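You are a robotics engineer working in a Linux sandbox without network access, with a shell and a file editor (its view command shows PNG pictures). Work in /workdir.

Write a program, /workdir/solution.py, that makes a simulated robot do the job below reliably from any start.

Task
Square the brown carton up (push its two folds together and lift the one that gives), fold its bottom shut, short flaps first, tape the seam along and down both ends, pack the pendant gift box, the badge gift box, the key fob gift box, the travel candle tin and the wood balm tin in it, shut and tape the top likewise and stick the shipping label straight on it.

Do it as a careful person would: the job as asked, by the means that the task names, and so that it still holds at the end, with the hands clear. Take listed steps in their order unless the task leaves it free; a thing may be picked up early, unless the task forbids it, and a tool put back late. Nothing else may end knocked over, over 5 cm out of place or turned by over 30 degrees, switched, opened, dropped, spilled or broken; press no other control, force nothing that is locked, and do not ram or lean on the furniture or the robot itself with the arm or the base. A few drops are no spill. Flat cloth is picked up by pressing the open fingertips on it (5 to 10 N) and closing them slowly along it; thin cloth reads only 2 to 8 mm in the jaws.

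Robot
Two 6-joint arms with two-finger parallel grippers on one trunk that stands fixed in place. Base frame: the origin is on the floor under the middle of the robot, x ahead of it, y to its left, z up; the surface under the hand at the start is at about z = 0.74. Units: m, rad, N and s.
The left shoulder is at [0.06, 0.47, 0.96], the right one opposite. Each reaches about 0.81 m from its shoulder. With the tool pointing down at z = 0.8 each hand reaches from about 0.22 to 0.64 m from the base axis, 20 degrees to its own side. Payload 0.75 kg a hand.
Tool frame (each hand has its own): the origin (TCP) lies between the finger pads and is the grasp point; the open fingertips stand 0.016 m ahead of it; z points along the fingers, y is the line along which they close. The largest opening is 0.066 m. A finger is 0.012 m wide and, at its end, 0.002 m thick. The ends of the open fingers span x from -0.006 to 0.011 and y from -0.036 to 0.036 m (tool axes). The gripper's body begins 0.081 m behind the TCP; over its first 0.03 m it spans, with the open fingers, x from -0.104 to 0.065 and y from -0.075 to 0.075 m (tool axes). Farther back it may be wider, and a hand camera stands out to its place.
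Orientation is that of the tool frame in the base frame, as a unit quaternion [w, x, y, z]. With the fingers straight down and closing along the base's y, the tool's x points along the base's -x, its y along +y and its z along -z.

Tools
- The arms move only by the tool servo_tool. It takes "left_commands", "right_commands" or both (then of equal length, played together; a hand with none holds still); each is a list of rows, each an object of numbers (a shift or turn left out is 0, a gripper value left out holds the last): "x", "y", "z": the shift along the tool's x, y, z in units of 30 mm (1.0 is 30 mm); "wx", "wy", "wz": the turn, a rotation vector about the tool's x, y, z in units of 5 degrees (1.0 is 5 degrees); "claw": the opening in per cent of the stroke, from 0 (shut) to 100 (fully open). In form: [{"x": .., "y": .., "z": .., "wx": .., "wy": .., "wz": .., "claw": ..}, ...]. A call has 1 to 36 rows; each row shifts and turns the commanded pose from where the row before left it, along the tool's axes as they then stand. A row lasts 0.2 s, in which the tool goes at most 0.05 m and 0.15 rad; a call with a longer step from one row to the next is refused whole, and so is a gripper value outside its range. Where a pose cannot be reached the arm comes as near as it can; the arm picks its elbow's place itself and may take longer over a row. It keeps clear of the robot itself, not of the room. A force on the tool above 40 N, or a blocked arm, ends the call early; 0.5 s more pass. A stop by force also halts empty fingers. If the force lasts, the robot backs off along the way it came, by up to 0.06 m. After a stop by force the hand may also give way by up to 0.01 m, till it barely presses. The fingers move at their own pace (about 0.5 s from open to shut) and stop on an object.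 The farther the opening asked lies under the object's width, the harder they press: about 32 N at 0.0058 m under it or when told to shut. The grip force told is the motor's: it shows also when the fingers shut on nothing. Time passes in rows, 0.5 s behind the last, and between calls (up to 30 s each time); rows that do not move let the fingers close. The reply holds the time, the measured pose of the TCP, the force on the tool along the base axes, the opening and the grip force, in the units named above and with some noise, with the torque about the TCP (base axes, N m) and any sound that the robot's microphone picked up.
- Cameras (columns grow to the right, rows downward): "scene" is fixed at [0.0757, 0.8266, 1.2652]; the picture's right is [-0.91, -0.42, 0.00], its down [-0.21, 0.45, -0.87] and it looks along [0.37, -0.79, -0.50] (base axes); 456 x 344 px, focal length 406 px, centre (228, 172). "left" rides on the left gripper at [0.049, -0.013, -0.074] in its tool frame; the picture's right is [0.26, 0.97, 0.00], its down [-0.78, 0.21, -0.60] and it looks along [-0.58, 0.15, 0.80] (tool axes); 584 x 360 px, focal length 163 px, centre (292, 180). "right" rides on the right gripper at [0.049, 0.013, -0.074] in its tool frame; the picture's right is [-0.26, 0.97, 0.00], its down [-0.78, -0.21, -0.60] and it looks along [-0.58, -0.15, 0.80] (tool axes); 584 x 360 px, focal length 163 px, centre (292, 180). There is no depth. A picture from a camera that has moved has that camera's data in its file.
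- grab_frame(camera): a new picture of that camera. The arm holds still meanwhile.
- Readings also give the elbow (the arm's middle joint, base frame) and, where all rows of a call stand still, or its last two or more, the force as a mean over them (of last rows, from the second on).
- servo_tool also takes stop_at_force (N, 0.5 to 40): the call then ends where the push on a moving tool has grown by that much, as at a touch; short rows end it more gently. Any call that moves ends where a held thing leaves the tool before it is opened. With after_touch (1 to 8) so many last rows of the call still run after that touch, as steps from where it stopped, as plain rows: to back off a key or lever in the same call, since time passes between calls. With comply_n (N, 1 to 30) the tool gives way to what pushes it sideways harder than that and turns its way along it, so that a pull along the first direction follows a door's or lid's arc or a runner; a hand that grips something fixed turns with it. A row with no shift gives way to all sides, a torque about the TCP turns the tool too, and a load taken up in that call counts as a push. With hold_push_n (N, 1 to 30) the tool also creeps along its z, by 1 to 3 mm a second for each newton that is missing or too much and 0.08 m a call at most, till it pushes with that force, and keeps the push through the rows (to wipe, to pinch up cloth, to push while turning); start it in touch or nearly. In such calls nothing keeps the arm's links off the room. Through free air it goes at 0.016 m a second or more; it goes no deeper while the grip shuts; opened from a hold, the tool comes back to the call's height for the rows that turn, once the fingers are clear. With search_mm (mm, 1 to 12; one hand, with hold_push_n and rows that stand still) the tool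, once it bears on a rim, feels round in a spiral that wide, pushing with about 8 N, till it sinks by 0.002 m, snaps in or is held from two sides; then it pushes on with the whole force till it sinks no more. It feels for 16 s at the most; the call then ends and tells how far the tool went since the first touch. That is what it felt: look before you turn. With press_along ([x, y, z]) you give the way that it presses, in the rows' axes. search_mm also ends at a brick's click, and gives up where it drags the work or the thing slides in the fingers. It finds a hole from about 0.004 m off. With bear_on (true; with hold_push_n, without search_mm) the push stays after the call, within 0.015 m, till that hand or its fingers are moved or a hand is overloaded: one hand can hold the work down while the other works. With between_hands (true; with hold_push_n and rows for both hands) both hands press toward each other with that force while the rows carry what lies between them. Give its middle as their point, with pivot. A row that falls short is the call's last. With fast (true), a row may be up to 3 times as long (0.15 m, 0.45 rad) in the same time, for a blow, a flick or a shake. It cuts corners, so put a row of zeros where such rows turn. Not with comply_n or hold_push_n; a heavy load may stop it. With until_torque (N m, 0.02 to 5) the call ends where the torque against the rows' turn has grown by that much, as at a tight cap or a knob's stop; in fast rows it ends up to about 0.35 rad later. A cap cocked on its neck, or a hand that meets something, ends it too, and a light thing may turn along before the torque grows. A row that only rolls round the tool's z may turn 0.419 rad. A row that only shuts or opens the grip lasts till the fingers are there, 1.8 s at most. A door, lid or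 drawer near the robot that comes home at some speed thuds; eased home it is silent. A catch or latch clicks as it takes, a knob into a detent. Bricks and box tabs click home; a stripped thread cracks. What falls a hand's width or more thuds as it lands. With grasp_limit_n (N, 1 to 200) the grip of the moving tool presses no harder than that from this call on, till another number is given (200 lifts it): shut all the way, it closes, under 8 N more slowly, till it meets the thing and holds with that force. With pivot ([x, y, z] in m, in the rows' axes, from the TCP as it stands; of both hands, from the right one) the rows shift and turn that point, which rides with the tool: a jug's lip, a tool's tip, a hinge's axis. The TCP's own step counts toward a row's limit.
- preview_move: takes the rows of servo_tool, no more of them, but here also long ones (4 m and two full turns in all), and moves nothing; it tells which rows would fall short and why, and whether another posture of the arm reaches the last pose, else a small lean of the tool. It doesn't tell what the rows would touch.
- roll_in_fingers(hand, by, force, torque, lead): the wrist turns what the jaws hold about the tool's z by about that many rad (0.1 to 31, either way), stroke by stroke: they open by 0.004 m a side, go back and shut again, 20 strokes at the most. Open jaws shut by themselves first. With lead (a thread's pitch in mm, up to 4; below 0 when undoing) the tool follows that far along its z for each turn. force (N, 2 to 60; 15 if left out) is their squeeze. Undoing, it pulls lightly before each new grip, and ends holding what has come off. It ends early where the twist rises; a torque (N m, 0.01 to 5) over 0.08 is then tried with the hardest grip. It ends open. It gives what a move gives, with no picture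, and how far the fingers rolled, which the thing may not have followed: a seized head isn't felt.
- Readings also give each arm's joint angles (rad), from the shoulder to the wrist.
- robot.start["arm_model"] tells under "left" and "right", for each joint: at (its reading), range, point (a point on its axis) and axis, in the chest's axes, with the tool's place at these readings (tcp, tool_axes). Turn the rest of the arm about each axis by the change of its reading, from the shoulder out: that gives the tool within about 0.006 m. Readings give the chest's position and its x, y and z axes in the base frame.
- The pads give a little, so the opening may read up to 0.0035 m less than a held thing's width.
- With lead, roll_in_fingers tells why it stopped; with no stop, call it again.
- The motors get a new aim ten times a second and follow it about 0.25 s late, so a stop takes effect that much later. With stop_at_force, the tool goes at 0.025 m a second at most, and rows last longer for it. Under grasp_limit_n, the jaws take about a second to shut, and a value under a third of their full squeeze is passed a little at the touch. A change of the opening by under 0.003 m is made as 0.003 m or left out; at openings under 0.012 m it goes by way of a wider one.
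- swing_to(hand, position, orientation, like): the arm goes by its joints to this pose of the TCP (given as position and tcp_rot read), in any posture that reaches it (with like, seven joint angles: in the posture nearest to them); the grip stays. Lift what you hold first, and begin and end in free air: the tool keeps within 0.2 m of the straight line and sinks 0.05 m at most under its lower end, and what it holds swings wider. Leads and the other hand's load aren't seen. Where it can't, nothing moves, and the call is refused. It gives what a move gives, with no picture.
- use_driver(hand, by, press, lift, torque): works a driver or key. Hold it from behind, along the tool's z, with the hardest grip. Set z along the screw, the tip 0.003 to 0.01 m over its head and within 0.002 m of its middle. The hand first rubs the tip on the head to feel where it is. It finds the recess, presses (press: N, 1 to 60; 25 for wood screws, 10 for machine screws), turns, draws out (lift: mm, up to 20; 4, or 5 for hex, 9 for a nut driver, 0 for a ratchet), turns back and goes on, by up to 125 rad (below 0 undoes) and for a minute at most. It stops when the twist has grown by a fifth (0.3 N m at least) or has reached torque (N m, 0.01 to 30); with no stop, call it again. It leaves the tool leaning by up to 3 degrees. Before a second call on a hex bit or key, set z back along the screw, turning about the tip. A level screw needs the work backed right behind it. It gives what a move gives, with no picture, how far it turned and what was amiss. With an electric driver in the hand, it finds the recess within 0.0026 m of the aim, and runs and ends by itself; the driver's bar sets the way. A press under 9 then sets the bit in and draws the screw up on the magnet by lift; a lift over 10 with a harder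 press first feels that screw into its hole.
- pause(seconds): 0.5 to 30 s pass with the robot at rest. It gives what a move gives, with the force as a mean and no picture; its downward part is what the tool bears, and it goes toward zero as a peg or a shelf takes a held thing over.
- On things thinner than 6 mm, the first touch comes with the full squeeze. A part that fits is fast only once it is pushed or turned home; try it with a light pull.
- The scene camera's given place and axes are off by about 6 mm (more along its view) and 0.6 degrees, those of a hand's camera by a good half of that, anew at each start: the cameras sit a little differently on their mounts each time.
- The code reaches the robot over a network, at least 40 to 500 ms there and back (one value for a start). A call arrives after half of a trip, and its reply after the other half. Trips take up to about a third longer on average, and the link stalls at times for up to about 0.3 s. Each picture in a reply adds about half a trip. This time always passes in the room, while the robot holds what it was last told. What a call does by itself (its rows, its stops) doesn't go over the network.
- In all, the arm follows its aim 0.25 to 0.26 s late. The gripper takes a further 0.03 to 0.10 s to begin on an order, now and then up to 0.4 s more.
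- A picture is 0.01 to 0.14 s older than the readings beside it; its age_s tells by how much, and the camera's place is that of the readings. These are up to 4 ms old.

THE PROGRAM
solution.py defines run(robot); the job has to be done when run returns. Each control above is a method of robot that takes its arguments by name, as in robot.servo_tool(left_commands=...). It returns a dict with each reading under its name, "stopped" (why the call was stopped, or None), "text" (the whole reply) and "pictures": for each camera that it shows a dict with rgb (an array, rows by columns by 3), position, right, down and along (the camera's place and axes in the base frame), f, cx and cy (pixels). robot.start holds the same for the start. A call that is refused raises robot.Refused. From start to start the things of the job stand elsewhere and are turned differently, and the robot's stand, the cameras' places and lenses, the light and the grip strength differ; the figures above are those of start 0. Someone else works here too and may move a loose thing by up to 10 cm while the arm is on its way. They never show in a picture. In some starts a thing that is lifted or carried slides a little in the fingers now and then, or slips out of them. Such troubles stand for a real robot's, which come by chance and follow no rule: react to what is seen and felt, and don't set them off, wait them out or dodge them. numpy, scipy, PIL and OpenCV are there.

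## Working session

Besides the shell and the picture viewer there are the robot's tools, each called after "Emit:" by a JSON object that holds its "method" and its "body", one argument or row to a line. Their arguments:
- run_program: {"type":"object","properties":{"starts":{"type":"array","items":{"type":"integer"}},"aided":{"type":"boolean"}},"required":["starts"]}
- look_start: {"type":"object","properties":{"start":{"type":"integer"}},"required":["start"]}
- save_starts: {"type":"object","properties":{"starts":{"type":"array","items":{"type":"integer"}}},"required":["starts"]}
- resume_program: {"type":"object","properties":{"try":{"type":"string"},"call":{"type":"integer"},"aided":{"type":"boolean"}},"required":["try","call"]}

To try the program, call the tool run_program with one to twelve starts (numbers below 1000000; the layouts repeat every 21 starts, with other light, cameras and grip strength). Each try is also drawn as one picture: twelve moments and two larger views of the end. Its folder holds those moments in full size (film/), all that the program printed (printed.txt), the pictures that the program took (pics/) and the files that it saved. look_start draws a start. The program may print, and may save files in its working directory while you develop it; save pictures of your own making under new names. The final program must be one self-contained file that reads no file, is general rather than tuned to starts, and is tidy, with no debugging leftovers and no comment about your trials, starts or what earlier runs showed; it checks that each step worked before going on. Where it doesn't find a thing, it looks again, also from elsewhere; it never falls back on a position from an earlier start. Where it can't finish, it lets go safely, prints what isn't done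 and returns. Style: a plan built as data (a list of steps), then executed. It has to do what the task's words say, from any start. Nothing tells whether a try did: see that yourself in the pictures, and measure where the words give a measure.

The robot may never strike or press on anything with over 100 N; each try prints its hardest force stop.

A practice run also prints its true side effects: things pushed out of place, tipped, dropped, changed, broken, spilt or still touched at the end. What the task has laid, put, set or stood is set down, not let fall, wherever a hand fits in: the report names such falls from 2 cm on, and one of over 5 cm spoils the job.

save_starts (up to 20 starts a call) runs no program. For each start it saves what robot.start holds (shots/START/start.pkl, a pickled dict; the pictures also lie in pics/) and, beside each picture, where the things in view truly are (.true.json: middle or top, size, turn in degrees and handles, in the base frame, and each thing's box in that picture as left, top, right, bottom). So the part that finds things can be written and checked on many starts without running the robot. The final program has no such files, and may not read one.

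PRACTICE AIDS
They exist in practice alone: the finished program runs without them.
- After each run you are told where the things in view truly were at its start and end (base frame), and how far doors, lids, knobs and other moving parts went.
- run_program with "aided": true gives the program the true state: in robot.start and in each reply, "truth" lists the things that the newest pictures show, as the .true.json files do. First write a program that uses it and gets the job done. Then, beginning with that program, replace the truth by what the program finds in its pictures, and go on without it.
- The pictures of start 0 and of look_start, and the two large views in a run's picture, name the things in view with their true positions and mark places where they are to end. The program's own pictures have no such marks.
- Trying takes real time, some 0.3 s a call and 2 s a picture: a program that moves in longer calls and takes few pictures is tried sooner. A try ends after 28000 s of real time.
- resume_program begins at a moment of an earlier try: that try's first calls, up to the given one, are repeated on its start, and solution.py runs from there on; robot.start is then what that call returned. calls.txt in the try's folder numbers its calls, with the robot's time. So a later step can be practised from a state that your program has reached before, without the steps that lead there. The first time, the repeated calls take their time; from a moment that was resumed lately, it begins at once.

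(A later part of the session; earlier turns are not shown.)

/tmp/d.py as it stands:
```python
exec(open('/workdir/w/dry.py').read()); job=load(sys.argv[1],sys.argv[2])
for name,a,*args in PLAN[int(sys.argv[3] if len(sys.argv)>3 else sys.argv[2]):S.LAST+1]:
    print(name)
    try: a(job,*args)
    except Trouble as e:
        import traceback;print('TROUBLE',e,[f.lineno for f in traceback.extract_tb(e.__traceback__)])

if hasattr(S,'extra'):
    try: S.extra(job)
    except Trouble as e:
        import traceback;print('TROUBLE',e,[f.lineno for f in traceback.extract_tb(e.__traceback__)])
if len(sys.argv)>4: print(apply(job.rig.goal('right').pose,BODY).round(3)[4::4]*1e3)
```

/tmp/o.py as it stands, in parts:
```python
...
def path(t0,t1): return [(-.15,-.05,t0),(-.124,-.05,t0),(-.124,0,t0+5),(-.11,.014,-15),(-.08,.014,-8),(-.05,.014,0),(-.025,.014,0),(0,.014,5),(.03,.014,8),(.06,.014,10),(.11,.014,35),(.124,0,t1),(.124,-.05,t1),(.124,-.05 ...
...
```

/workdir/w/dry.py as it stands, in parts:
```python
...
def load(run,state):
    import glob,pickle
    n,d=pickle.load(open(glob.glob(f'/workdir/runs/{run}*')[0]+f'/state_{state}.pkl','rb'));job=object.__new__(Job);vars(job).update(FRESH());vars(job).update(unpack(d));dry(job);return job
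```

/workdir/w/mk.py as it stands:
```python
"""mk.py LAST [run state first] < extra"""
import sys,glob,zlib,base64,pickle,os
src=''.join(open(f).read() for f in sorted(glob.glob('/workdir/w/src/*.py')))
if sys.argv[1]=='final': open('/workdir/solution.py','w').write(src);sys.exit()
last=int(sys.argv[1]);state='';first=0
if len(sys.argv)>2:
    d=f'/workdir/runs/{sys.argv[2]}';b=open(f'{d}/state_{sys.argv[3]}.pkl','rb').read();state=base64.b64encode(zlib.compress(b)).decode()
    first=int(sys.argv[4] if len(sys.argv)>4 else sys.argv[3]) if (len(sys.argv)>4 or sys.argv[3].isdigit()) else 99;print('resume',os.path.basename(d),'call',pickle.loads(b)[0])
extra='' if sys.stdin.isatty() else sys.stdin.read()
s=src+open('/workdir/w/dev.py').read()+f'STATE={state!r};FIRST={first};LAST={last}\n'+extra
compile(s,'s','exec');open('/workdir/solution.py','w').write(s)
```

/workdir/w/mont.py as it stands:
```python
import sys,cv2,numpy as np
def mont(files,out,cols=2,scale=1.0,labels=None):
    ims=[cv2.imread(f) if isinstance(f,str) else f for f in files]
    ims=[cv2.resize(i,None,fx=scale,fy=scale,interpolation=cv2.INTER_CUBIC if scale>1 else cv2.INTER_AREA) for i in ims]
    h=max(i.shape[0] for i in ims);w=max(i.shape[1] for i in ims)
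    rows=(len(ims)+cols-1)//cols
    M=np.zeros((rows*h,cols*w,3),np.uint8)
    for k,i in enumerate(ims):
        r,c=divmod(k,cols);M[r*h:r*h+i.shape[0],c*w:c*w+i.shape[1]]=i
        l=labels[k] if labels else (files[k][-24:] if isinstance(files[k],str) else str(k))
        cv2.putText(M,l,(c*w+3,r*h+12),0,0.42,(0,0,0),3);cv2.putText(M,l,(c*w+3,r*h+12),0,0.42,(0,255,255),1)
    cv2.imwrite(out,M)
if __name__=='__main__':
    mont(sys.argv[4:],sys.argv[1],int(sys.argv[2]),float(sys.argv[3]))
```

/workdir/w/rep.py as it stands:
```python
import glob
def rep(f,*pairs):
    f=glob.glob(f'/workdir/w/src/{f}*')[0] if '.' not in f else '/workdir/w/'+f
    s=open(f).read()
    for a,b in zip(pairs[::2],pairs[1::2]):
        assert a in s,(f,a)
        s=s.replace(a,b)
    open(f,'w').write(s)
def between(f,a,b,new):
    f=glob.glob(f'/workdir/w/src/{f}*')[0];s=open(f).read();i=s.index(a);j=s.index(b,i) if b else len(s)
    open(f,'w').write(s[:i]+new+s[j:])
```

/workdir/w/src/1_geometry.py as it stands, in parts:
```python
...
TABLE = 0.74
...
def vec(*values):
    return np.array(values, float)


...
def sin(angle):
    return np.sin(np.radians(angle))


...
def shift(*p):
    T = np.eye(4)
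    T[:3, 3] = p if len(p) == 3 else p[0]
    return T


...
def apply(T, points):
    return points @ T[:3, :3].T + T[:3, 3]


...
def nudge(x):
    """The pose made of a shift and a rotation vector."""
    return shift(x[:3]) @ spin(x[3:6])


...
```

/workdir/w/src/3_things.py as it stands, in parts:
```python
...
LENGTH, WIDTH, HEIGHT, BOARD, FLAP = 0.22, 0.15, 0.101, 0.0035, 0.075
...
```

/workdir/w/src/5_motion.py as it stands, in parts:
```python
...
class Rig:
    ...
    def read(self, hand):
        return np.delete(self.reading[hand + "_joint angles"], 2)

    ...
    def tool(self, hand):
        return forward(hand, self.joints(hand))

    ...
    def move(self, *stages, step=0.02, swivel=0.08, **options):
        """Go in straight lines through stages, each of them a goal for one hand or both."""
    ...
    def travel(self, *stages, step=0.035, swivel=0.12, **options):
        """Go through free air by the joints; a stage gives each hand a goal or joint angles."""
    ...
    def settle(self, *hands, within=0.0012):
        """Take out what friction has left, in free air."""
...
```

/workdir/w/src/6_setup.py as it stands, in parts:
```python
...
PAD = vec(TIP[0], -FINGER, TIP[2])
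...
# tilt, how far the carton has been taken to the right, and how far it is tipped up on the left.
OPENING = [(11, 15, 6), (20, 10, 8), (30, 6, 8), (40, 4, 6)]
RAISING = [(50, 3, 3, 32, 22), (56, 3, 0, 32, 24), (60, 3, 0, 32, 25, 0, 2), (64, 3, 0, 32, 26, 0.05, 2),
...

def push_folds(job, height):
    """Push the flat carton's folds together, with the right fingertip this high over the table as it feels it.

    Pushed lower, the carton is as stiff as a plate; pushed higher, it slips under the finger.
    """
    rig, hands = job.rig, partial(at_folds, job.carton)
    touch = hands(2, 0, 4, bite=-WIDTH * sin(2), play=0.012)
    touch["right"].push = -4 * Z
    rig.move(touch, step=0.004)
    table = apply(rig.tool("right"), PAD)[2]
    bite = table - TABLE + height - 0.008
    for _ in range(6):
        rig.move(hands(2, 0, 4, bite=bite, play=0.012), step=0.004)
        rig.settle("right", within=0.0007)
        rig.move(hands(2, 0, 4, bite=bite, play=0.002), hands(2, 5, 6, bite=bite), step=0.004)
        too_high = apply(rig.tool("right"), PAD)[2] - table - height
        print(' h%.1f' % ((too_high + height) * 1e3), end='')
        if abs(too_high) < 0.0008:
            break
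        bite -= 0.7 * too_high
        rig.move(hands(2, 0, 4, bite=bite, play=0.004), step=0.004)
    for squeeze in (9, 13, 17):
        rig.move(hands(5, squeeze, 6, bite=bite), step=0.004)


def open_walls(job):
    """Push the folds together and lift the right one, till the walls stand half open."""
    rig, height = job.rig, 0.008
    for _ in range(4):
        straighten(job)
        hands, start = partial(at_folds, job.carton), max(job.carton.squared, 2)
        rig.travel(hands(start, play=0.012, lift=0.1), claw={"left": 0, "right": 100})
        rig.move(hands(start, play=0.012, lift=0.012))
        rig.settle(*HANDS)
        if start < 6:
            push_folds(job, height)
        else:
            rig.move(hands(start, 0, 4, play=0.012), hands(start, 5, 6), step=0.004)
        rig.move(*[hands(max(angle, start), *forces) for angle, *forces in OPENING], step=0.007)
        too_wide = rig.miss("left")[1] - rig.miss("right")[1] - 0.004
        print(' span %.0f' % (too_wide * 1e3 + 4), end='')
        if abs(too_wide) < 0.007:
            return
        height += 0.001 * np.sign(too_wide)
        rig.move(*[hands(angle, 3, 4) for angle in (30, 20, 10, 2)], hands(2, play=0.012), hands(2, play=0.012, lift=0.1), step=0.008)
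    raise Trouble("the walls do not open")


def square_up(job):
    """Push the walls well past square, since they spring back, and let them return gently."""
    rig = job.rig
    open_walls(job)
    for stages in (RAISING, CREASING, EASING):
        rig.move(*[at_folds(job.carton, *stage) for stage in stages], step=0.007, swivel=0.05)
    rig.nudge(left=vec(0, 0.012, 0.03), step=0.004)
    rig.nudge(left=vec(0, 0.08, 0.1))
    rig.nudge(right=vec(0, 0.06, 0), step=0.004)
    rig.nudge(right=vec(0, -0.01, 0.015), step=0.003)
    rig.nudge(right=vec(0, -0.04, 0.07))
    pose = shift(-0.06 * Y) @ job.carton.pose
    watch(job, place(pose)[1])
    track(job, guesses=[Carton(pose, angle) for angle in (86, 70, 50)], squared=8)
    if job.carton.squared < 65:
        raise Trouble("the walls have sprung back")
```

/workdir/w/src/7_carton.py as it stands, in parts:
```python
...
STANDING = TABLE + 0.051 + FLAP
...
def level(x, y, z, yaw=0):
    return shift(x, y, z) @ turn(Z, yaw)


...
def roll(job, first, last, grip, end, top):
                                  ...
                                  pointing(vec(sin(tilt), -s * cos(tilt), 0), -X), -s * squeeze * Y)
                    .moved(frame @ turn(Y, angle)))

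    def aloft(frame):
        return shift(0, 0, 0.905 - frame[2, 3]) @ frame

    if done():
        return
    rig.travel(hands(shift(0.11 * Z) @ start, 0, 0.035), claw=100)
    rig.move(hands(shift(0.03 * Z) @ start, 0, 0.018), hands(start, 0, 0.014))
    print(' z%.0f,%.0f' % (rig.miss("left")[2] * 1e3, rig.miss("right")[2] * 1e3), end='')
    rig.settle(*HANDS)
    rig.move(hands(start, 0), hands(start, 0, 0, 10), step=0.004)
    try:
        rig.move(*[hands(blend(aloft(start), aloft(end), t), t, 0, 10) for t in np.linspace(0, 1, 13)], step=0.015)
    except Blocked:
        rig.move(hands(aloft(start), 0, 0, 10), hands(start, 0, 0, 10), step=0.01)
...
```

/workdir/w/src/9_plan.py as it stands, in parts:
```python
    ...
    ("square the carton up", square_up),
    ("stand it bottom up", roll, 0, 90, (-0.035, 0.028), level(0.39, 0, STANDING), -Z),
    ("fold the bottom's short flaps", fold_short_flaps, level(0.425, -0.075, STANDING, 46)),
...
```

Emit:
{"method": "run_program", "body": {
  "starts": [3,11,12],
  "aided": true
}}

```text
start 3: the program ran to its end; ended at 222 s after 161 calls; force stops 0; side effects: none; picture: runs/099_start3/film.png
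truly, at the start (base frame, m): brown carton middle [0.391, 0.121, 0.742], turned -74.0 degrees; pendant gift box middle [0.346, 0.309, 0.753], turned -72.0 degrees; brown carton inside top [0.349, 0.109, 0.818], turned -74.0 degrees; badge gift box middle [0.292, 0.403, 0.756], turned -103.0 degrees; key fob gift box middle [0.441, 0.336, 0.751], turned -98.0 degrees; travel candle tin middle [0.418, 0.423, 0.759], turned -100.0 degrees; wood balm tin middle [0.551, -0.4, 0.752], turned -93.0 degrees; shipping label middle [0.555, 0.34, 0.815], turned -60.0 degrees; brown carton back bottom flap middle [0.348, -0.047, 0.751], turned to 0.0 degrees (shut 90.0, open 0.0); brown carton front bottom flap middle [0.306, 0.097, 0.742], turned to 0.0 degrees (shut 90.0, open 0.0); brown carton left bottom flap middle [0.3, 0.131, 0.748], turned to 0.0 degrees (shut 90.0, open 0.0); brown carton back wall middle [0.433, -0.023, 0.751], turned to 178.0 degrees (shut 90.0, open 0.0); label feeder middle [0.577, 0.353, 0.777], turned -60.0 degrees; brown carton left wall middle [0.382, 0.155, 0.748], turned to 2.0 degrees (shut 90.0, open 0.0); brown carton left top flap middle [0.463, 0.179, 0.748], turned to 0.0 degrees (shut 90.0, open 0.0); brown carton front top flap middle [0.477, 0.146, 0.742], turned to 0.0 degrees (shut 90.0, open 0.0)
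truly, at the end (base frame, m): pendant gift box middle [0.346, 0.309, 0.753], turned -72.0 degrees; brown carton inside top [0.37, 0.101, 0.818], turned -88.0 degrees; badge gift box middle [0.292, 0.403, 0.756], turned -103.0 degrees; key fob gift box middle [0.441, 0.336, 0.751], turned -98.0 degrees; travel candle tin middle [0.418, 0.423, 0.759], turned -100.0 degrees; wood balm tin middle [0.551, -0.4, 0.752], turned -93.0 degrees; shipping label middle [0.555, 0.34, 0.815], turned -60.0 degrees; brown carton left wall middle [0.413, 0.138, 0.752], turned to 5.1 degrees (shut 90.0, open 0.0); brown carton back wall middle [0.42, -0.047, 0.759], turned to 174.9 degrees (shut 90.0, open 0.0); brown carton left bottom flap middle [0.328, 0.135, 0.752], turned to 0.0 degrees (shut 90.0, open 0.0); brown carton right bottom flap middle [0.336, -0.085, 0.748], turned to -0.0 degrees (shut 90.0, open 0.0); brown carton left top flap middle [0.498, 0.141, 0.752], turned to 0.0 degrees (shut 90.0, open 0.0); red tape gun middle [0.449, -0.283, 0.769], turned 5.0 degrees; brown carton back top flap middle [0.509, -0.043, 0.759], turned to 0.0 degrees (shut 90.0, open 0.0); brown carton back bottom flap middle [0.331, -0.05, 0.759], turned to 0.0 degrees (shut 90.0, open 0.0); brown carton front bottom flap middle [0.325, 0.099, 0.742], turned to 0.2 degrees (shut 90.0, open 0.0)
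truly, parts that move: brown carton back bottom flap turns from 90 (shut) to 0 (open) degrees: 0 at the start, 0 to 0 on the way, 0 at the end; brown carton front bottom flap turns from 90 (shut) to 0 (open) degrees: 0 at the start, 0 to 0.2 on the way, 0.2 at the end; brown carton left bottom flap turns from 90 (shut) to 0 (open) degrees: 0 at the start, 0 to 0 on the way, 0 at the end; brown carton back wall turns from 90 (shut) to 0 (open) degrees: 178 at the start, 139.2 to 178 on the way, 174.9 at the end; brown carton left wall turns from 90 (shut) to 0 (open) degrees: 2 at the start, 2 to 40.8 on the way, 5.1 at the end; brown carton left top flap turns from 90 (shut) to 0 (open) degrees: 0 at the start, 0 to 0 on the way, 0 at the end; brown carton front top flap turns from 90 (shut) to 0 (open) degrees: 0 at the start, 0 to 0 on the way, 0 at the end; brown carton back top flap turns from 90 (shut) to 0 (open) degrees: 0 at the start, 0 to 0 on the way, 0 at the end
 [0] m1.06 m1.00
T h8.5 w 4.1 8/17:6(16,-15) 11/17:10(17,-15) 11/15:10(12,-9) 11/13:9(13,-6) 11/11:9(9,-7) 11/9:9(7,-5) 11/17:10(19,-17)  m1.00
T h7.5 w 4.3 8/17:7(16,-11) 11/17:10(16,-14) 15/17:14(16,-13) 20/17:20(16,-15) 20/14:20(11,-6) 20/11:19(10,-6) 20/8:19(6,-3) 20/6:19(5,-3)  m1.00
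T h7.9 h6.9 w 5.0 8/17:8(17,-14) 11/17:11(18,-14) 15/17:15(15,-14) 20/17:21(15,-14) 25/15:26(11,-13) 30/13:30(9,-10) 40/10:41(6,-8) 40/7:41(6,-3) 40/4:40(3,2)

start 11: the program ran to its end; ended at 201 s after 176 calls; force stops 0; side effects: none; picture: runs/099_start11/film.png
truly, at the start (base frame, m): brown carton middle [0.425, 0.105, 0.742], turned -90.0 degrees; pendant gift box middle [0.31, 0.295, 0.753], turned -86.0 degrees; brown carton inside top [0.38, 0.105, 0.818], turned -90.0 degrees; badge gift box middle [0.315, 0.39, 0.756], turned -96.0 degrees; key fob gift box middle [0.395, 0.3, 0.751], turned -93.0 degrees; travel candle tin middle [0.405, 0.4, 0.759], turned -90.0 degrees; wood balm tin middle [0.435, -0.39, 0.752], turned -90.0 degrees; shipping label middle [0.54, 0.34, 0.815], turned -90.0 degrees; brown carton back bottom flap middle [0.336, -0.045, 0.751], turned to 0.0 degrees (shut 90.0, open 0.0); brown carton back wall middle [0.425, -0.045, 0.751], turned to 178.0 degrees (shut 90.0, open 0.0); brown carton front bottom flap middle [0.336, 0.105, 0.742], turned to 0.0 degrees (shut 90.0, open 0.0); brown carton back top flap middle [0.514, -0.045, 0.751], turned to 0.0 degrees (shut 90.0, open 0.0); brown carton left bottom flap middle [0.34, 0.14, 0.748], turned to 0.0 degrees (shut 90.0, open 0.0); label feeder middle [0.566, 0.34, 0.777], turned -90.0 degrees; brown carton left wall middle [0.425, 0.14, 0.748], turned to 2.0 degrees (shut 90.0, open 0.0); brown carton front top flap middle [0.514, 0.105, 0.742], turned to 0.0 degrees (shut 90.0, open 0.0)
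truly, at the end (base frame, m): brown carton middle [0.408, 0.099, 0.742], turned -90.0 degrees; pendant gift box middle [0.31, 0.295, 0.753], turned -86.0 degrees; brown carton inside top [0.364, 0.098, 0.818], turned -90.0 degrees; badge gift box middle [0.315, 0.39, 0.756], turned -96.0 degrees; key fob gift box middle [0.395, 0.3, 0.751], turned -93.0 degrees; travel candle tin middle [0.405, 0.4, 0.759], turned -90.0 degrees; wood balm tin middle [0.435, -0.39, 0.752], turned -90.0 degrees; shipping label middle [0.54, 0.34, 0.815], turned -90.0 degrees; brown carton back wall middle [0.409, -0.05, 0.766], turned to 172.0 degrees (shut 90.0, open 0.0); brown carton left wall middle [0.408, 0.135, 0.756], turned to 8.0 degrees (shut 90.0, open 0.0); brown carton right bottom flap middle [0.325, -0.086, 0.752], turned to -0.0 degrees (shut 90.0, open 0.0); brown carton left top flap middle [0.493, 0.135, 0.756], turned to 0.0 degrees (shut 90.0, open 0.0); brown carton back top flap middle [0.498, -0.049, 0.766], turned to 0.0 degrees (shut 90.0, open 0.0); brown carton left bottom flap middle [0.323, 0.134, 0.756], turned to 0.0 degrees (shut 90.0, open 0.0); brown carton back bottom flap middle [0.32, -0.05, 0.766], turned to 0.0 degrees (shut 90.0, open 0.0); red tape gun middle [0.449, -0.283, 0.769], turned 5.0 degrees
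truly, parts that move: brown carton back bottom flap turns from 90 (shut) to 0 (open) degrees: 0 at the start, 0 to 0 on the way, 0 at the end; brown carton back wall turns from 90 (shut) to 0 (open) degrees: 178 at the start, 135.7 to 178 on the way, 172 at the end; brown carton front bottom flap turns from 90 (shut) to 0 (open) degrees: 0 at the start, 0 to 0.2 on the way, 0.2 at the end; brown carton back top flap turns from 90 (shut) to 0 (open) degrees: 0 at the start, 0 to 0 on the way, 0 at the end; brown carton left bottom flap turns from 90 (shut) to 0 (open) degrees: 0 at the start, 0 to 0 on the way, 0 at the end; brown carton left wall turns from 90 (shut) to 0 (open) degrees: 2 at the start, 2 to 44.3 on the way, 8 at the end; brown carton front top flap turns from 90 (shut) to 0 (open) degrees: 0 at the start, 0 to 0 on the way, 0 at the end; brown carton left top flap turns from 90 (shut) to 0 (open) degrees: 0 at the start, 0 to 0 on the way, 0 at the end
 [0] m1.01 m0.99
T h7.2 h9.4 h7.3 w 4.2 8/17:7(15,-14) 11/17:10(16,-16) 11/15:10(15,-11) 11/13:10(12,-11) 11/11:10(11,-6) 11/9:10(6,-5) 11/17:10(17,-18)  m0.98
T h5.9 h9.2 h7.7 w 4.9 8/17:7(15,-15) 11/17:10(15,-15) 15/17:14(16,-14) 20/17:20(15,-16) 20/14:20(9,-9) 20/11:20(9,-6) 20/8:20(7,-4) 20/6:20(4,-3)  m1.00
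T h6.7 w 6.3 8/17:10(13,-14) 11/17:13(16,-15) 15/17:17(15,-14) 20/17:23(15,-15) 25/15:35(7,-8) 30/13:39(5,-5) 40/10:44(2,-2) 40/7:41(-1,2) 40/4:36(-1,5)

start 12: the program ran to its end; ended at 252 s after 209 calls; force stops 1, the hardest at 40 N; side effects: none; picture: runs/099_start12/film.png
truly, at the start (base frame, m): brown carton middle [0.425, 0.105, 0.742], turned -90.0 degrees; pendant gift box middle [0.31, 0.295, 0.753], turned -86.0 degrees; brown carton inside top [0.38, 0.105, 0.818], turned -90.0 degrees; badge gift box middle [0.315, 0.39, 0.756], turned -96.0 degrees; key fob gift box middle [0.395, 0.3, 0.751], turned -93.0 degrees; travel candle tin middle [0.405, 0.4, 0.759], turned -90.0 degrees; wood balm tin middle [0.435, -0.39, 0.752], turned -90.0 degrees; shipping label middle [0.54, 0.34, 0.815], turned -90.0 degrees; brown carton back bottom flap middle [0.336, -0.045, 0.751], turned to 0.0 degrees (shut 90.0, open 0.0); brown carton back wall middle [0.425, -0.045, 0.751], turned to 178.0 degrees (shut 90.0, open 0.0); brown carton front bottom flap middle [0.336, 0.105, 0.742], turned to 0.0 degrees (shut 90.0, open 0.0); brown carton back top flap middle [0.514, -0.045, 0.751], turned to 0.0 degrees (shut 90.0, open 0.0); brown carton left bottom flap middle [0.34, 0.14, 0.748], turned to 0.0 degrees (shut 90.0, open 0.0); label feeder middle [0.566, 0.34, 0.777], turned -90.0 degrees; brown carton left wall middle [0.425, 0.14, 0.748], turned to 2.0 degrees (shut 90.0, open 0.0); brown carton front top flap middle [0.514, 0.105, 0.742], turned to 0.0 degrees (shut 90.0, open 0.0)
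truly, at the end (base frame, m): brown carton middle [0.415, 0.1, 0.742], turned -89.0 degrees; pendant gift box middle [0.31, 0.295, 0.753], turned -86.0 degrees; brown carton inside top [0.37, 0.1, 0.818], turned -89.0 degrees; badge gift box middle [0.315, 0.39, 0.756], turned -96.0 degrees; key fob gift box middle [0.395, 0.3, 0.751], turned -93.0 degrees; travel candle tin middle [0.405, 0.4, 0.759], turned -90.0 degrees; wood balm tin middle [0.435, -0.39, 0.752], turned -90.0 degrees; shipping label middle [0.54, 0.34, 0.815], turned -90.0 degrees; brown carton back wall middle [0.417, -0.048, 0.768], turned to 171.3 degrees (shut 90.0, open 0.0); brown carton left wall middle [0.414, 0.136, 0.757], turned to 8.7 degrees (shut 90.0, open 0.0); brown carton right bottom flap middle [0.333, -0.085, 0.753], turned to 0.2 degrees (shut 90.0, open 0.0); brown carton left bottom flap middle [0.33, 0.135, 0.757], turned to 0.0 degrees (shut 90.0, open 0.0); brown carton back bottom flap middle [0.328, -0.049, 0.768], turned to 0.0 degrees (shut 90.0, open 0.0); brown carton left top flap middle [0.499, 0.138, 0.757], turned to 0.3 degrees (shut 90.0, open 0.0); brown carton back top flap middle [0.506, -0.047, 0.768], turned to 0.0 degrees (shut 90.0, open 0.0); red tape gun middle [0.449, -0.283, 0.769], turned 5.0 degrees
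truly, parts that move: brown carton back bottom flap turns from 90 (shut) to 0 (open) degrees: 0 at the start, 0 to 0 on the way, 0 at the end; brown carton back wall turns from 90 (shut) to 0 (open) degrees: 178 at the start, 135 to 178 on the way, 171.3 at the end; brown carton front bottom flap turns from 90 (shut) to 0 (open) degrees: 0 at the start, 0 to 0.7 on the way, 0.2 at the end; brown carton back top flap turns from 90 (shut) to 0 (open) degrees: 0 at the start, 0 to 0 on the way, 0 at the end; brown carton left bottom flap turns from 90 (shut) to 0 (open) degrees: 0 at the start, -0.1 to 0.2 on the way, 0 at the end; brown carton left wall turns from 90 (shut) to 0 (open) degrees: 2 at the start, 2 to 45 on the way, 8.7 at the end; brown carton front top flap turns from 90 (shut) to 0 (open) degrees: 0 at the start, 0 to 0 on the way, 0 at the end; brown carton left top flap turns from 90 (shut) to 0 (open) degrees: 0 at the start, 0 to 0.3 on the way, 0.3 at the end
 [0] m1.03 m1.01
T h7.9 w 4.5 8/17:7(19,-14) 11/17:10(18,-14) 11/15:10(12,-9) 11/13:10(13,-7) 11/11:10(11,-7) 11/9:9(7,-4) 11/17:10(18,-18)  m1.01
T h9.6    # 104 STOP row 4 (left hand): the force on the tool passed its limit at 40 N (the rea
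 h6.3 h8.9 h5.8 h8.0 w 5.2 8/17:7(17,-14) 11/17:10(18,-16) 15/17:14(16,-15) 20/17:20(15,-15) 20/14:20(12,-9) 20/11:20(9,-6) 20/8:19(6,-4) 20/6:18(4,-5)  m1.02 m1.01 m1.01
T h8.3 h6.2 h6.5 w 5.4 8/17:10(15,-14) 11/17:13(16,-13) 15/17:17(16,-15) 20/17:28(11,-11) 25/15:35(7,-8) 30/13:38(5,-6) 40/10:45(2,-3) 40/7:44(1,2) 40/4:37(-1,5)
```

```bash
cd /workdir; cat w/lg.py; python3 w/lg.py 098_start23 98 108 r; python3 w/lg.py 096_start10 102 110 r;  python3 w/lg.py 098_start30 241 250 r
```

```text
exec(open('/workdir/w/lib.py').read())
run,a,b=sys.argv[1],int(sys.argv[2]),int(sys.argv[3]);hs=sys.argv[4] if len(sys.argv)>4 else 'lr'
d=rd(run)
tm={int(l.split()[0]):float(l.split()[1]) for l in open(d+'/calls.txt') if l[0].isdigit()}
for e in pickle.load(open(d+'/log.pkl','rb')):
    if a<=e['n']<=b and e['h'][0] in hs:
        T=forward(e['h'],e['got']);G=forward(e['h'],e['q'])
        print(e['n'],tm.get(e['n']),e['h'][0],(place(T)*1e3).round(),'miss',((place(T)-place(G))*1e3).round(),np.degrees(rotvec(T@inv(G))).round(1),'push',np.round(e['push'],0),'F',np.round(e['F'],0),e.get('gap',''))
98 189.1 r [ 382. -161.  957.] miss [1. 2. 1.] [-0.1  0.1  0.4] push [0. 0. 0.] F [1. 0. 2.] 65.7
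99 191.3 r [ 384. -142.  855.] miss [2. 1. 9.] [ 1.2 -0.4 -0.1] push [0. 0. 0.] F [-4. -3. 11.] 66.0
100 192.3 r [ 384. -143.  855.] miss [ 3. -0.  9.] [ 1.4 -0.7 -0.1] push [0. 0. 0.] F [-2. -4. 19.] 66.0
101 193.3 r [ 385. -143.  854.] miss [ 3. -1.  8.] [ 1.4 -0.7 -0.1] push [0. 0. 0.] F [-0. -4. 22.] 66.0
102 194.3 r [ 385. -143.  854.] miss [ 3. -1.  8.] [ 1.4 -0.7 -0.1] push [0. 0. 0.] F [-1. -5. 29.] 66.0
103 196.1 r [ 386. -127.  857.] miss [ 5.  2. 11.] [ 1.6 -1.  -0.5] push [-0. 10.  0.] F [ -4. -16.  24.] 66.0
104 203.2 r [ 413. -127.  917.] miss [ -5.   1. -22.] [-2.8  0.5  0.3] push [-0. 10.  0.] F [ -6. -14.   0.] 66.0
105 204.6 r [ 418. -128.  898.] miss [ -0.  -0. -14.] [-1.8  1.1 -0.6] push [ 0. 10.  0.] F [ -5. -15.   5.] 65.7
106 206.2 r [ 418. -127.  888.] miss [ -0.   1. -11.] [-1.4  1.2 -0.6] push [ 0. 10.  0.] F [ -4. -10.   8.] 65.7
107 209.6 r [ 415. -141.  881.] miss [ -3.   1. -19.] [-2.3  1.2 -0.3] push [0. 0. 0.] F [ 6.  4. -5.] 65.7
108 211.8 r [ 422. -172.  993.] miss [  4.   1. -17.] [-1.9  1.  -0.7] push [0. 0. 0.] F [-0.  0. -4.] 65.7
102 205.7 r [ 380. -196.  957.] miss [-1. -1.  1.] [0.3 0.4 0.5] push [0. 0. 0.] F [2. 1. 2.] 65.7
103 208.0 r [ 381. -176.  847.] miss [ 0. -1.  1.] [0.7 0.4 0.4] push [0. 0. 0.] F [-4. -1.  4.] 65.7
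104 209.0 r [ 381. -176.  847.] miss [-0. -1.  1.] [ 0.1  0.2 -0.2] push [0. 0. 0.] F [ 4. -0. -6.] 65.7
105 210.0 r [ 381. -175.  846.] miss [-0. -0.  0.] [-0.1 -0.4 -0.1] push [0. 0. 0.] F [-4. -2.  0.] 65.7
106 211.8 r [ 384. -162.  848.] miss [ 3. -1.  2.] [ 0.1 -0.3 -0.4] push [-0. 10.  0.] F [ -1. -13.  -1.] 66.1
107 218.7 r [ 420. -133.  940.] miss [ 2. -5.  0.] [-0.2 -0.9 -0.3] push [ 0. 10.  0.] F [ -4. -14.   2.] 65.7
108 220.1 r [ 422. -133.  913.] miss [ 4. -5.  1.] [-0.1 -0.8 -0.6] push [ 0. 10.  0.] F [ -3. -14.   2.] 65.7
109 221.7 r [ 421. -133.  899.] miss [ 3. -5.  0.] [-0.1 -0.4 -0.7] push [ 0. 10.  0.] F [ -4. -16.   3.] 65.7
110 225.2 r [ 416. -141.  902.] miss [-2.  1.  1.] [-0.1 -0.3  0.3] push [0. 0. 0.] F [ 6.  3. -4.] 65.7
241 360.9 r [ 377. -183.  957.] miss [-2. -1.  1.] [-0.1  0.2  0.3] push [0. 0. 0.] F [1. 1. 4.] 65.5
242 362.9 r [ 379. -160.  856.] miss [-0.  1. 10.] [ 1.4 -0.7  0.1] push [0. 0. 0.] F [-5. -4. 12.] 66.1
243 363.8 r [ 379. -158.  856.] miss [ 0.  2. 10.] [ 1.7 -1.2  0.7] push [0. 0. 0.] F [-8. -6. 21.] 66.1
244 364.8 r [ 379. -161.  855.] miss [ 0. -1.  9.] [ 1.4 -0.5  0.1] push [0. 0. 0.] F [-4. -7. 26.] 66.1
245 365.6 r [ 379. -159.  855.] miss [1. 1. 9.] [ 1.2 -0.9  0.5] push [0. 0. 0.] F [-11.  -8.  35.] 66.1
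246 367.3 r [ 382. -142.  858.] miss [ 3.  4. 12.] [ 1.1 -1.1  0.2] push [ 0. 10.  0.] F [ -8. -16.  27.] 66.1
247 374.1 r [ 421. -131.  918.] miss [  3.  -3. -21.] [-3.1  0.4 -1. ] push [ 0. 10.  0.] F [ -6. -13.   0.] 65.5
248 375.4 r [ 425. -132.  898.] miss [  7.  -4. -15.] [-1.9  0.8 -1.6] push [ 0. 10.  0.] F [ -3. -10.   5.] 65.5
249 376.8 r [ 423. -130.  886.] miss [  5.  -2. -13.] [-1.7  1.3 -1.3] push [ 0. 10.  0.] F [ -4. -10.   6.] 65.5
250 380.1 r [ 420. -145.  882.] miss [  2.  -3. -18.] [-2.5  1.4 -1.3] push [0. 0. 0.] F [ 5.  2. -5.] 65.5
```

```bash
cd /workdir; cat > /tmp/ed.py <<'EOF'
import sys;sys.path.insert(0,'/workdir/w')
from rep import *
between('6_','def push_folds','def open_walls','''def push_folds(job, height):
    """Push the flat carton's folds together, with the right fingertip this high over the table as it feels it.

    Pushed lower, the carton is as stiff as a plate; pushed higher, it slips under the finger.
    """
    rig, hands = job.rig, partial(at_folds, job.carton)

    def off_the_fold(bite, force=0):
        return {"right": replace(hands(2, bite=bite, play=0.012)["right"], push=-Z * force)}

    rig.move({**hands(2, 0, 4, play=0.012), **off_the_fold(-WIDTH * sin(2), 4)}, step=0.004)
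    table = apply(rig.tool("right"), PAD)[2]
    bite = table - TABLE + height - 0.008
    for _ in range(6):
        rig.move(off_the_fold(bite), step=0.004)
        rig.settle("right", within=0.001)
        rig.move(hands(2, 0, 4, bite=bite, play=0.002), hands(2, 5, 6, bite=bite), step=0.004)
        too_high = apply(rig.tool("right"), PAD)[2] - table - height
        print(' h%.1f' % ((too_high + height) * 1e3), end='')
        if abs(too_high) < 0.0012:
            break
        bite -= 0.5 * too_high
        rig.move(hands(2, 0, 4, bite=bite, play=0.002), step=0.004)
    for squeeze in (9, 13, 17):
        rig.move(hands(5, squeeze, 6, bite=bite), step=0.004)


''')
rep('6_','OPENING = [(11, 15, 6), (20, 10, 8), (30, 6, 8), (40, 4, 6)]','OPENING = [(8, 17, 8), (11, 17, 8), (15, 17, 8), (20, 15, 8), (25, 11, 8), (30, 8, 8), (40, 4, 6)]',
"rig, height = job.rig, 0.008","rig, height = job.rig, 0.0076",
"        rig.move(*[hands(max(angle, start), *forces) for angle, *forces in OPENING], step=0.007)\n",
"        for stage in OPENING:\n            if stage[0] > start:\n                rig.move(hands(*stage), step=0.007)\n",
'''    """Push the folds together and lift the right one, till the walls stand half open."""''',
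'''    """Push the folds together and lift the right one, pausing for the creases to give, till the walls stand half open."""''',
'''    rig.nudge(left=vec(0, 0.012, 0.03), step=0.004)
    rig.nudge(left=vec(0, 0.08, 0.1))
    rig.nudge(right=vec(0, 0.06, 0), step=0.004)
    rig.nudge(right=vec(0, -0.01, 0.015), step=0.003)
    rig.nudge(right=vec(0, -0.04, 0.07))
    pose = shift(-0.06 * Y) @ job.carton.pose
''','''    rig.nudge(right=vec(0, -0.006, 0.015), step=0.003)
    rig.nudge(left=vec(0, 0.015, 0), right=vec(0, -0.02, 0.02), step=0.008)
    rig.nudge(left=vec(0, 0.03, 0.13), right=vec(0, -0.02, 0.05))
    pose = shift(-0.11 * Y) @ job.carton.pose
''')
rep('7_',"rig.travel(hands(shift(0.11 * Z) @ start, 0, 0.035), claw=100)","rig.travel(hands(shift(0.11 * Z) @ start, 0, 0.035), claw=90)")
rep('9_','roll, 0, 90, (-0.035, 0.028), level(0.39, 0, STANDING)','roll, 0, 90, (-0.035, 0.041), level(0.38, 0, STANDING)')
EOF
python3 /tmp/ed.py; python3 w/mk.py 3 </dev/null; python3 /tmp/d.py 098_start30 2 2>&1 | tail -20
```

```text
stand it bottom up
 z0,0  line [1120] right 4 rows to [ 421.  -128.   898.5] q [0.38, 0.59, 1.94, 1.8, 1.23, 0.6] gun r@0:2
  line [1121] right 13 rows to [ 421.  -142.   900.5] q [0.35, 0.58, 1.96, 1.77, 1.25, 0.6] gun r@0:3
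fold the bottom's short flaps
  line [1158] right 20 rows to [ 503.8 -146.9  887.4] q [0.59, 0.79, 0.92, 0.1, 1.45, -0.22] reach 0.567 phantom 35
  line [1160] right 1 rows to [ 496.7 -140.1  894.3] q [0.59, 0.79, 0.9, 0.17, 1.49, -0.24] reach 0.569 phantom 36
  line [1161] right 5 rows to [ 499.  -142.3  958.3] q [0.51, 0.86, 0.6, 0.38, 1.78, -0.23] reach 0.594 phantom 61
  line [1162] right 11 rows to [ 486.2 -145.  1032.7] q [0.65, 0.18, 1.59, -0.01, 0.68, 0.0] reach 0.582 phantom 44
```

```bash
cd /workdir; cut -c1-420 runs/090_start9/printed.txt; for s in 1 2 3 6 8; do echo; grep -o '\[4\].*\[5\]\|\[16\].*\[17\]' <(tr '\n' ' ' < runs/090_start$s/printed.txt) | cut -c1-260; done; cat w/dabs.py; python3 - <<'EOF'
import pickle
for s in (1,2,3,6,8,9):
    L=pickle.load(open(f'/workdir/runs/090_start{s}/log.pkl','rb'))
    g=[(e['gap'],e['gf']) for e in L if e['h']=='right' and e['w']>4]
    print(s,g[0],g[len(g)//4])
EOF
```

```text
 [0] m0.94 [1] >> 65  front [0.411, -0.017, 0.742] yaw 0.0 tilt 0 est [416.  -18.2 742. ] -0.6 79 w 78.5
 m0.94 [2]    # 87 STOP row 1 (left hand): the held thing left the tool; the commanded pose is now
 m0.94 [3] >> 100  c 418,-77,866 y45 e 2,-5,-0 0.2 w 88.5 lb 96 rb 96
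 m0.90 [4]49/f1 24/f4 8/f3 COCK8/f4 COCK26/f4 COCK44/f4  m0.91Could not tape the bottom: the tape does not stick all the way.
   FAILED at call 242 ['tape:1417']
 >> 243  c 418,-77,866 y46 e 1,-5,-0 0.6 w 87.4 lb 96 rb 96
 m0.9242/f4 29/f2 8/f3 COCK6/f5 COCK25/f5 COCK43/f5  m0.92Could not tape the bottom: the tape does not stick all the way.
   FAILED at call 393 ['tape:1417']
 >> 394  c 419,-81,866 y45 e 2,-4,-0 0.7 w 87.4 lb 96 ft 2 rb 96
 m0.9543/f4 25/f3 12/f2 COCK6/f5 COCK25/f5 COCK43/f5  m0.91Could not tape the bottom: the tape does not stick all the way.
   FAILED at call 538 ['tape:1417']
 >> 539  c 420,-84,866 y45 e 2,-5,-0 0.6 w 87.4 lb 96 ft 2 rb 96
GAVE UP

[4]44/f4 26/f4 -2/f3 5/f5 25/f4 42/f5  m0.95 [5]
[16]44/f3 30/f1 6/f4     # 567 STOP row 6 (right hand): the force on the tool passed its limit at 40 N (the re 6/f5 26/f4 45/f3  m0.89 [17]

[4]43/f4 33/f1 2/f3 7/f4 24/f4 44/f5  m0.86 [5]
[16]45/f2 29/f2 15/f1     # 513 STOP row 5 (right hand): the force on the tool passed its limit at 40 N (the re 7/f4 25/f5 42/f4  m0.86 [17]

[4]44/f3 24/f4 -1/f3 14/f1 24/f5 43/f3  m0.83 [5]
[16]45/f3 29/f3 10/f3 6/f4 26/f4 48/f1  m0.82 [17]

[4]42/f3 34/f1 -0/f3 8/f5 27/f4 44/f4  m0.90 [5]
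[16]45/f1 35/f1 15/f1     # 507 STOP row 4 (right hand): the force on the tool passed its limit at 40 N (the re     # 510 STOP row 5 (right hand): the force on the tool passed its limit at 40 N (the re     # 513 STOP row 5 (right hand): the force on the tool p

[4]43/f4 29/f1 -1/f3 7/f3 26/f4 47/f1  m0.87 [5]
[16]48/f2 30/f2 16/f1 9/f4 25/f5 44/f4  m0.91 [17]
exec(open('/workdir/w/lib.py').read())
for d in sorted(sum([glob.glob(f'/workdir/runs/{r}*') for r in sys.argv[1:]],[])):
    if not os.path.exists(d+'/log.pkl'): continue
    L=[e for e in pickle.load(open(d+'/log.pkl','rb')) if e['h']=='right' and e['w']>4];o=[];k=0
    for a,b in zip(L,L[1:]):
        if norm(a['push'][:2])>.5 and norm(b['push'])<.5:
            m=place(forward('right',a['got']))-place(forward('right',a['q']));o.append('%.0f/f%.0f'%((44,25,7,5,25,44)[k%6]-m[2]*1e3,norm(a['push'])));k+=1
            if k%6==0: o.append('|')
    print(os.path.basename(d),*o)
1 (21.9, 33.4) (21.9, 33.1)
2 (21.9, 32.5) (21.9, 33.3)
3 (21.7, 33.1) (21.7, 33.2)
6 (21.9, 31.9) (21.9, 31.8)
8 (21.8, 32.5) (21.8, 33.0)
9 (22.0, 20.0) (22.5, 21.2)
```

```bash
cd /workdir; python3 - <<'EOF'
import pickle,glob,re
o={}
for d in sorted(glob.glob('/workdir/runs/0[5-9]*_start*')):
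    try: L=pickle.load(open(d+'/log.pkl','rb'))
    except Exception: continue
    s=int(d.split('start')[1])
    for h in('left','right'):
        g=[e['gf'] for e in L if e['h']==h and 'gf' in e and e['gf']>12]
        if len(g)>3: o.setdefault(s,{}).setdefault(h,[]).append(round(sorted(g)[len(g)//2]))
for s in sorted(o): print(s,{h:v[-3:] for h,v in o[s].items()})
EOF
python3 w/lg.py 090_start9 178 222 r | cut -c1-130
```

```text
1 {'left': [25, 25, 25], 'right': [24, 24, 25]}
2 {'left': [24, 24], 'right': [33, 26]}
3 {'left': [23, 25, 23], 'right': [26, 26, 25]}
6 {'left': [25], 'right': [32]}
8 {'left': [26], 'right': [33]}
9 {'left': [15], 'right': [21]}
10 {'left': [26, 26, 26], 'right': [26, 26, 23]}
11 {'left': [16, 18, 16], 'right': [18, 18, 18]}
12 {'left': [26, 26, 26], 'right': [26, 26, 26]}
23 {'left': [26], 'right': [25]}
30 {'left': [23], 'right': [25]}
178 312.1 r [ 463. -112. 1121.] miss [-1. -1. -3.] [-0.3  0.7  0.2] push [0. 0. 0.] F [ 6.  5. -5.] 22.0
179 313.0 r [ 463. -111. 1125.] miss [ 0. -0.  1.] [ 0.1 -0.1 -0. ] push [0. 0. 0.] F [ 5.  3. -5.] 22.0
180 314.6 r [ 463. -110. 1116.] miss [-0.  0. -0.] [-0.5 -0.1  0.1] push [-0.  0. -6.] F [-0. -1.  5.] 22.0
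181 320.0 r [ 355.   -6. 1118.] miss [ 2. -1. -1.] [-0.2 -0.5  0.1] push [-0.  0. -6.] F [-2. -6. -1.] 22.0
182 321.2 r [ 352.   -4. 1129.] miss [-1.  2.  2.] [ 0.4 -0.1  0.3] push [0. 0. 0.] F [ 1.  2. -8.] 22.0
183 325.2 r [ 221.  117. 1043.] miss [-2. -0.  5.] [ 1.  -0.3  0.2] push [0. 0. 0.] F [  1. -12.  -5.] 22.0
184 326.3 r [ 223.  116. 1033.] miss [-2.  0.  2.] [ 0.8 -0.4  0.1] push [0. 0. 0.] F [-1. 12. -4.] 22.0
186 327.6 r [ 223.  116. 1032.] miss [-2.  0.  2.] [ 0.4 -0.1  0.1] push [0. 0. 0.] F [-2. 12. -4.] 22.0
187 328.5 r [ 225.  116. 1031.] miss [-0. -0.  1.] [ 0.3 -0.2  0.1] push [0. 0. 0.] F [-0.  2. -4.] 22.0
188 329.4 r [ 225.  115. 1032.] miss [-0. -0.  2.] [ 0.4 -0.3 -0.1] push [0. 0. 0.] F [  1. -12.  -6.] 22.0
189 330.4 r [ 226.  116. 1032.] miss [1. 0. 2.] [ 0.5 -0.1 -0.2] push [0. 0. 0.] F [ -0. -11.  -5.] 22.0
190 331.7 r [ 230.  111. 1024.] miss [-1.  1. -6.] [-0.5  0.1 -0.1] push [ 1. -1. -0.] F [-1. 16. -5.] 22.0
191 332.6 r [ 231.  110. 1029.] miss [ 1. -1. -4.] [-0.1 -0.1 -0.5] push [ 1. -1. -0.] F [-1.  3. -8.] 22.0
192 333.6 r [ 233.  110. 1032.] miss [ 2. -1. -1.] [ 0.1 -0.1 -0.5] push [ 2. -2. -0.] F [-2.  6. -6.] 22.0
193 334.7 r [ 233.  109. 1032.] miss [ 2. -1.  0.] [ 0.1 -0.1 -0.5] push [ 2. -2. -0.] F [-3.  9. -4.] 22.0
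194 335.6 r [ 233.  108. 1027.] miss [ 3. -2. -4.] [-1.  -0.4 -0.4] push [ 3. -3. -0.] F [-3. 10. -4.] 22.5
195 336.8 r [ 226.  114. 1031.] miss [ 1. -1.  1.] [ 0.4  0.  -0.3] push [0. 0. 0.] F [  1. -11.  -5.] 22.5
196 337.9 r [ 226.  115. 1011.] miss [ 1. -1.  0.] [ 0.  -0.1 -0.4] push [0. 0. 0.] F [-1.  0. -3.] 22.5
198 339.2 r [ 234.  111. 1016.] miss [ 3. -1. -4.] [-0.4 -0.2 -0.5] push [0. 0. 0.] F [ 1. 14. -4.] 22.5
199 340.2 r [ 233.  110. 1016.] miss [ 2. -1. -4.] [-0.7  0.2  0. ] push [0. 0. 0.] F [ 0.  7. -7.] 22.5
200 341.1 r [ 231.  112. 1021.] miss [-1.  1.  1.] [0.3 0.2 0.2] push [0. 0. 0.] F [ 1.  4. -8.] 22.5
201 342.2 r [ 231.  111. 1023.] miss [-0. -0.  4.] [ 0.5 -0.3 -0.3] push [0. 0. 0.] F [-1.  2. -4.] 22.5
202 343.6 r [ 237.  107. 1019.] miss [-1.  1. -0.] [ 0.4 -0.2  0. ] push [ 1. -1. -0.] F [-0. 15. -6.] 22.5
203 344.6 r [ 237.  106. 1019.] miss [-1.  0. -1.] [ 0.4 -0.2 -0. ] push [ 1. -1. -0.] F [-1. 15. -6.] 22.5
204 345.5 r [ 237.  106. 1019.] miss [-1. -0. -1.] [ 0.3 -0.2 -0.2] push [ 2. -2. -0.] F [-1.  8. -7.] 22.5
205 346.5 r [ 237.  106. 1020.] miss [-1. -0. -1.] [ 0.4 -0.2 -0.2] push [ 2. -2. -0.] F [-2. 12. -6.] 22.5
206 347.4 r [ 238.  105. 1019.] miss [ 1. -1. -1.] [ 0.  -0.5 -0.2] push [ 3. -3. -0.] F [-3. 14. -4.] 23.0
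207 348.6 r [ 229.  112. 1026.] miss [-3.  0.  6.] [ 0.8 -0.2 -0. ] push [0. 0. 0.] F [  0. -10.  -4.] 23.0
208 349.8 r [ 228.  113. 1005.] miss [-3.  1.  4.] [ 0.7 -0.2  0.1] push [0. 0. 0.] F [-0.  1. -2.] 23.0
210 351.1 r [ 233.  110. 1003.] miss [-1.  1. -3.] [-0.1 -0.3  0.1] push [0. 0. 0.] F [-1. 14. -4.] 23.0
211 352.0 r [ 233.  110. 1003.] miss [-1.  0. -3.] [-0.3  0.1  0.1] push [0. 0. 0.] F [ 0.  6. -8.] 23.0
212 353.0 r [ 234.  109. 1005.] miss [-0. -0. -0.] [-0.1  0.1 -0. ] push [0. 0. 0.] F [-1. 10. -7.] 23.0
213 354.3 r [ 239.  105. 1009.] miss [-1.  1.  3.] [ 0.5 -0.2  0.1] push [ 1. -1. -0.] F [-0. 14. -5.] 23.0
214 355.3 r [ 239.  104. 1007.] miss [-1.  0.  3.] [ 0.6 -0.  -0. ] push [ 1. -1. -0.] F [-2. 10. -4.] 23.0
215 356.2 r [ 239.  104. 1007.] miss [-1.  0.  4.] [ 0.6 -0.  -0. ] push [ 2. -2. -0.] F [-2.  4. -4.] 23.0
216 357.1 r [ 239.  104. 1007.] miss [-1.  0.  4.] [ 0.5 -0.1  0. ] push [ 2. -2. -0.] F [-2.  7. -3.] 23.0
217 358.1 r [ 242.  102. 1005.] miss [ 2. -2.  3.] [ 0.1 -0.3 -0.3] push [ 3. -3. -0.] F [-2.  1. -4.] 23.5
218 359.2 r [ 233.  109. 1012.] miss [-1.  0. 10.] [ 1.2 -0.1 -0.2] push [0. 0. 0.] F [  0. -11.  -4.] 23.5
219 361.8 r [ 272.   74. 1048.] miss [1. 0. 6.] [ 0.3 -0.4 -0.2] push [0. 0. 0.] F [ 1. 11. -4.] 23.5
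220 363.9 r [ 271.   71. 1152.] miss [-0. -3. 10.] [ 1.1 -0.2 -0.2] push [0. 0. 0.] F [ -1. -10.  -8.] 23.5
221 365.2 r [ 271.   71. 1182.] miss [ 0. -4.  9.] [ 1.  -0.3 -0.3] push [0. 0. 0.] F [ -2. -11. -10.] 23.5
```

```bash
cd /workdir; cat w/lib.py; python3 - <<'EOF'
exec(open('/workdir/w/lib.py').read())
V=pickle.load(open('/workdir/runs/090_start9/views.pkl','rb'))
print([(v['n'],v['camera']) for v in V if 180<v['n']<245])
from PIL import Image
vs=[v for v in V if v['n'] in range(232,243)]
ims=[v['rgb'] for v in vs if v['camera']=='left'][-2:]+[v['rgb'] for v in V if v['camera']=='right' and 195<v['n']<215]
Image.fromarray(np.vstack([np.hstack(ims[:2]),np.hstack(ims[2:4])])).save('/workdir/w/a.png')
EOF
```

```text
import glob,pickle,time,sys,os
for f in sorted(glob.glob('/workdir/w/src/*.py')): exec(compile(open(f).read(),f,'exec'))
np.set_printoptions(suppress=True,linewidth=200,precision=2)
sys.path.insert(0,'/workdir/w')
from mont import mont
def j6(q): return np.array([q[i] for i in(0,1,3,4,5,6)])
def mkview(pic,cam,white,joints=None):
    v=View(pic,white);v.camera=cam
    if cam!='scene': v.joints=inverse(cam,v.told@inv(MOUNT[cam]),joints) if 0 else joints;v.in_tool=inv(forward(cam,joints))@v.told
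    return v
def overlay(v,shape,C,edge=None,scale=1):
    im=cv2.resize(v.rgb[...,::-1],None,fx=scale,fy=scale,interpolation=cv2.INTER_CUBIC)
    P=shape.points(C)
    for p in v.pixel(P[P[:,2]>.015]): cv2.circle(im,tuple(np.clip((p+.5)*scale,-9,9999).astype(int).tolist()),0,(255,0,0))
    if edge is not None:
        for p in edge: cv2.circle(im,tuple(((p+.5)*scale).astype(int).tolist()),1,(0,255,0))
    return im
BODY=np.vstack([block((-.002,.008),(-.035,.035),(.016,)),block((-.02,.02),(-.078,.078),(-.071,-.096)),block((.04,.062),(-.03,.03),(-.071,-.091)),block((-.115,0),(-.02,.02),(-.094,-.139)),block((-.03,.03),(-.03,.03),(-.2,))])
def loadviews(run):
    out=[]
    for d in pickle.load(open(rd(run)+'/views.pkl','rb')):
        P=d['pose'];v=View(dict(rgb=d['rgb'],position=P[:3,3],right=P[:3,0],down=P[:3,1],along=P[:3,2],f=d['focal'],cx=d['centre'][0]+.5,cy=d['centre'][1]+.5),d['white'])
        v.camera=d['camera'];v.n=d['n'];v.truth={t['name']:t for t in d['truth']};v.tool=d['tool'];v.gap=d['gap'];out.append(v)
    return out
def rectify(v,T,xs,ys,res=.0005,grid=.02,gamma=.8):
    us=np.arange(*xs,res);ws=np.arange(ys[1],ys[0],-res);U,W=np.meshgrid(us,ws)
    uv=v.pixel(v.local(apply(T,np.dstack([U,W,0*U])))).astype(np.float32)
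    im=cv2.remap((255*(v.rgb[...,::-1]/255.)**gamma).astype(np.uint8),uv[...,0],uv[...,1],cv2.INTER_CUBIC)
    for u in np.arange(np.ceil(xs[0]/grid)*grid,xs[1]-res,grid):
        i=int((u-xs[0])/res);im[::5,i]=(255,0,0);cv2.putText(im,'%d'%round(u*1000),(i-12,25),0,.35,(0,0,0),1)
    for w in np.arange(np.ceil(ys[0]/grid)*grid,ys[1],grid):
        i=min(int((ys[1]-w)/res),len(ws)-1);im[i,::5]=(255,0,0);cv2.putText(im,'%d'%round(w*1000),(0,i),0,.35,(0,0,0),1)
    return im
def rd(run):
    p=f'/workdir/runs/{run}'.rstrip('/')
    return p if os.path.isdir(p) else glob.glob(p+'*')[0]
[(185, 'right'), (197, 'right'), (209, 'right'), (226, 'right'), (228, 'right'), (231, 'right'), (237, 'left'), (238, 'right'), (240, 'left'), (241, 'right'), (243, 'scene')]
```

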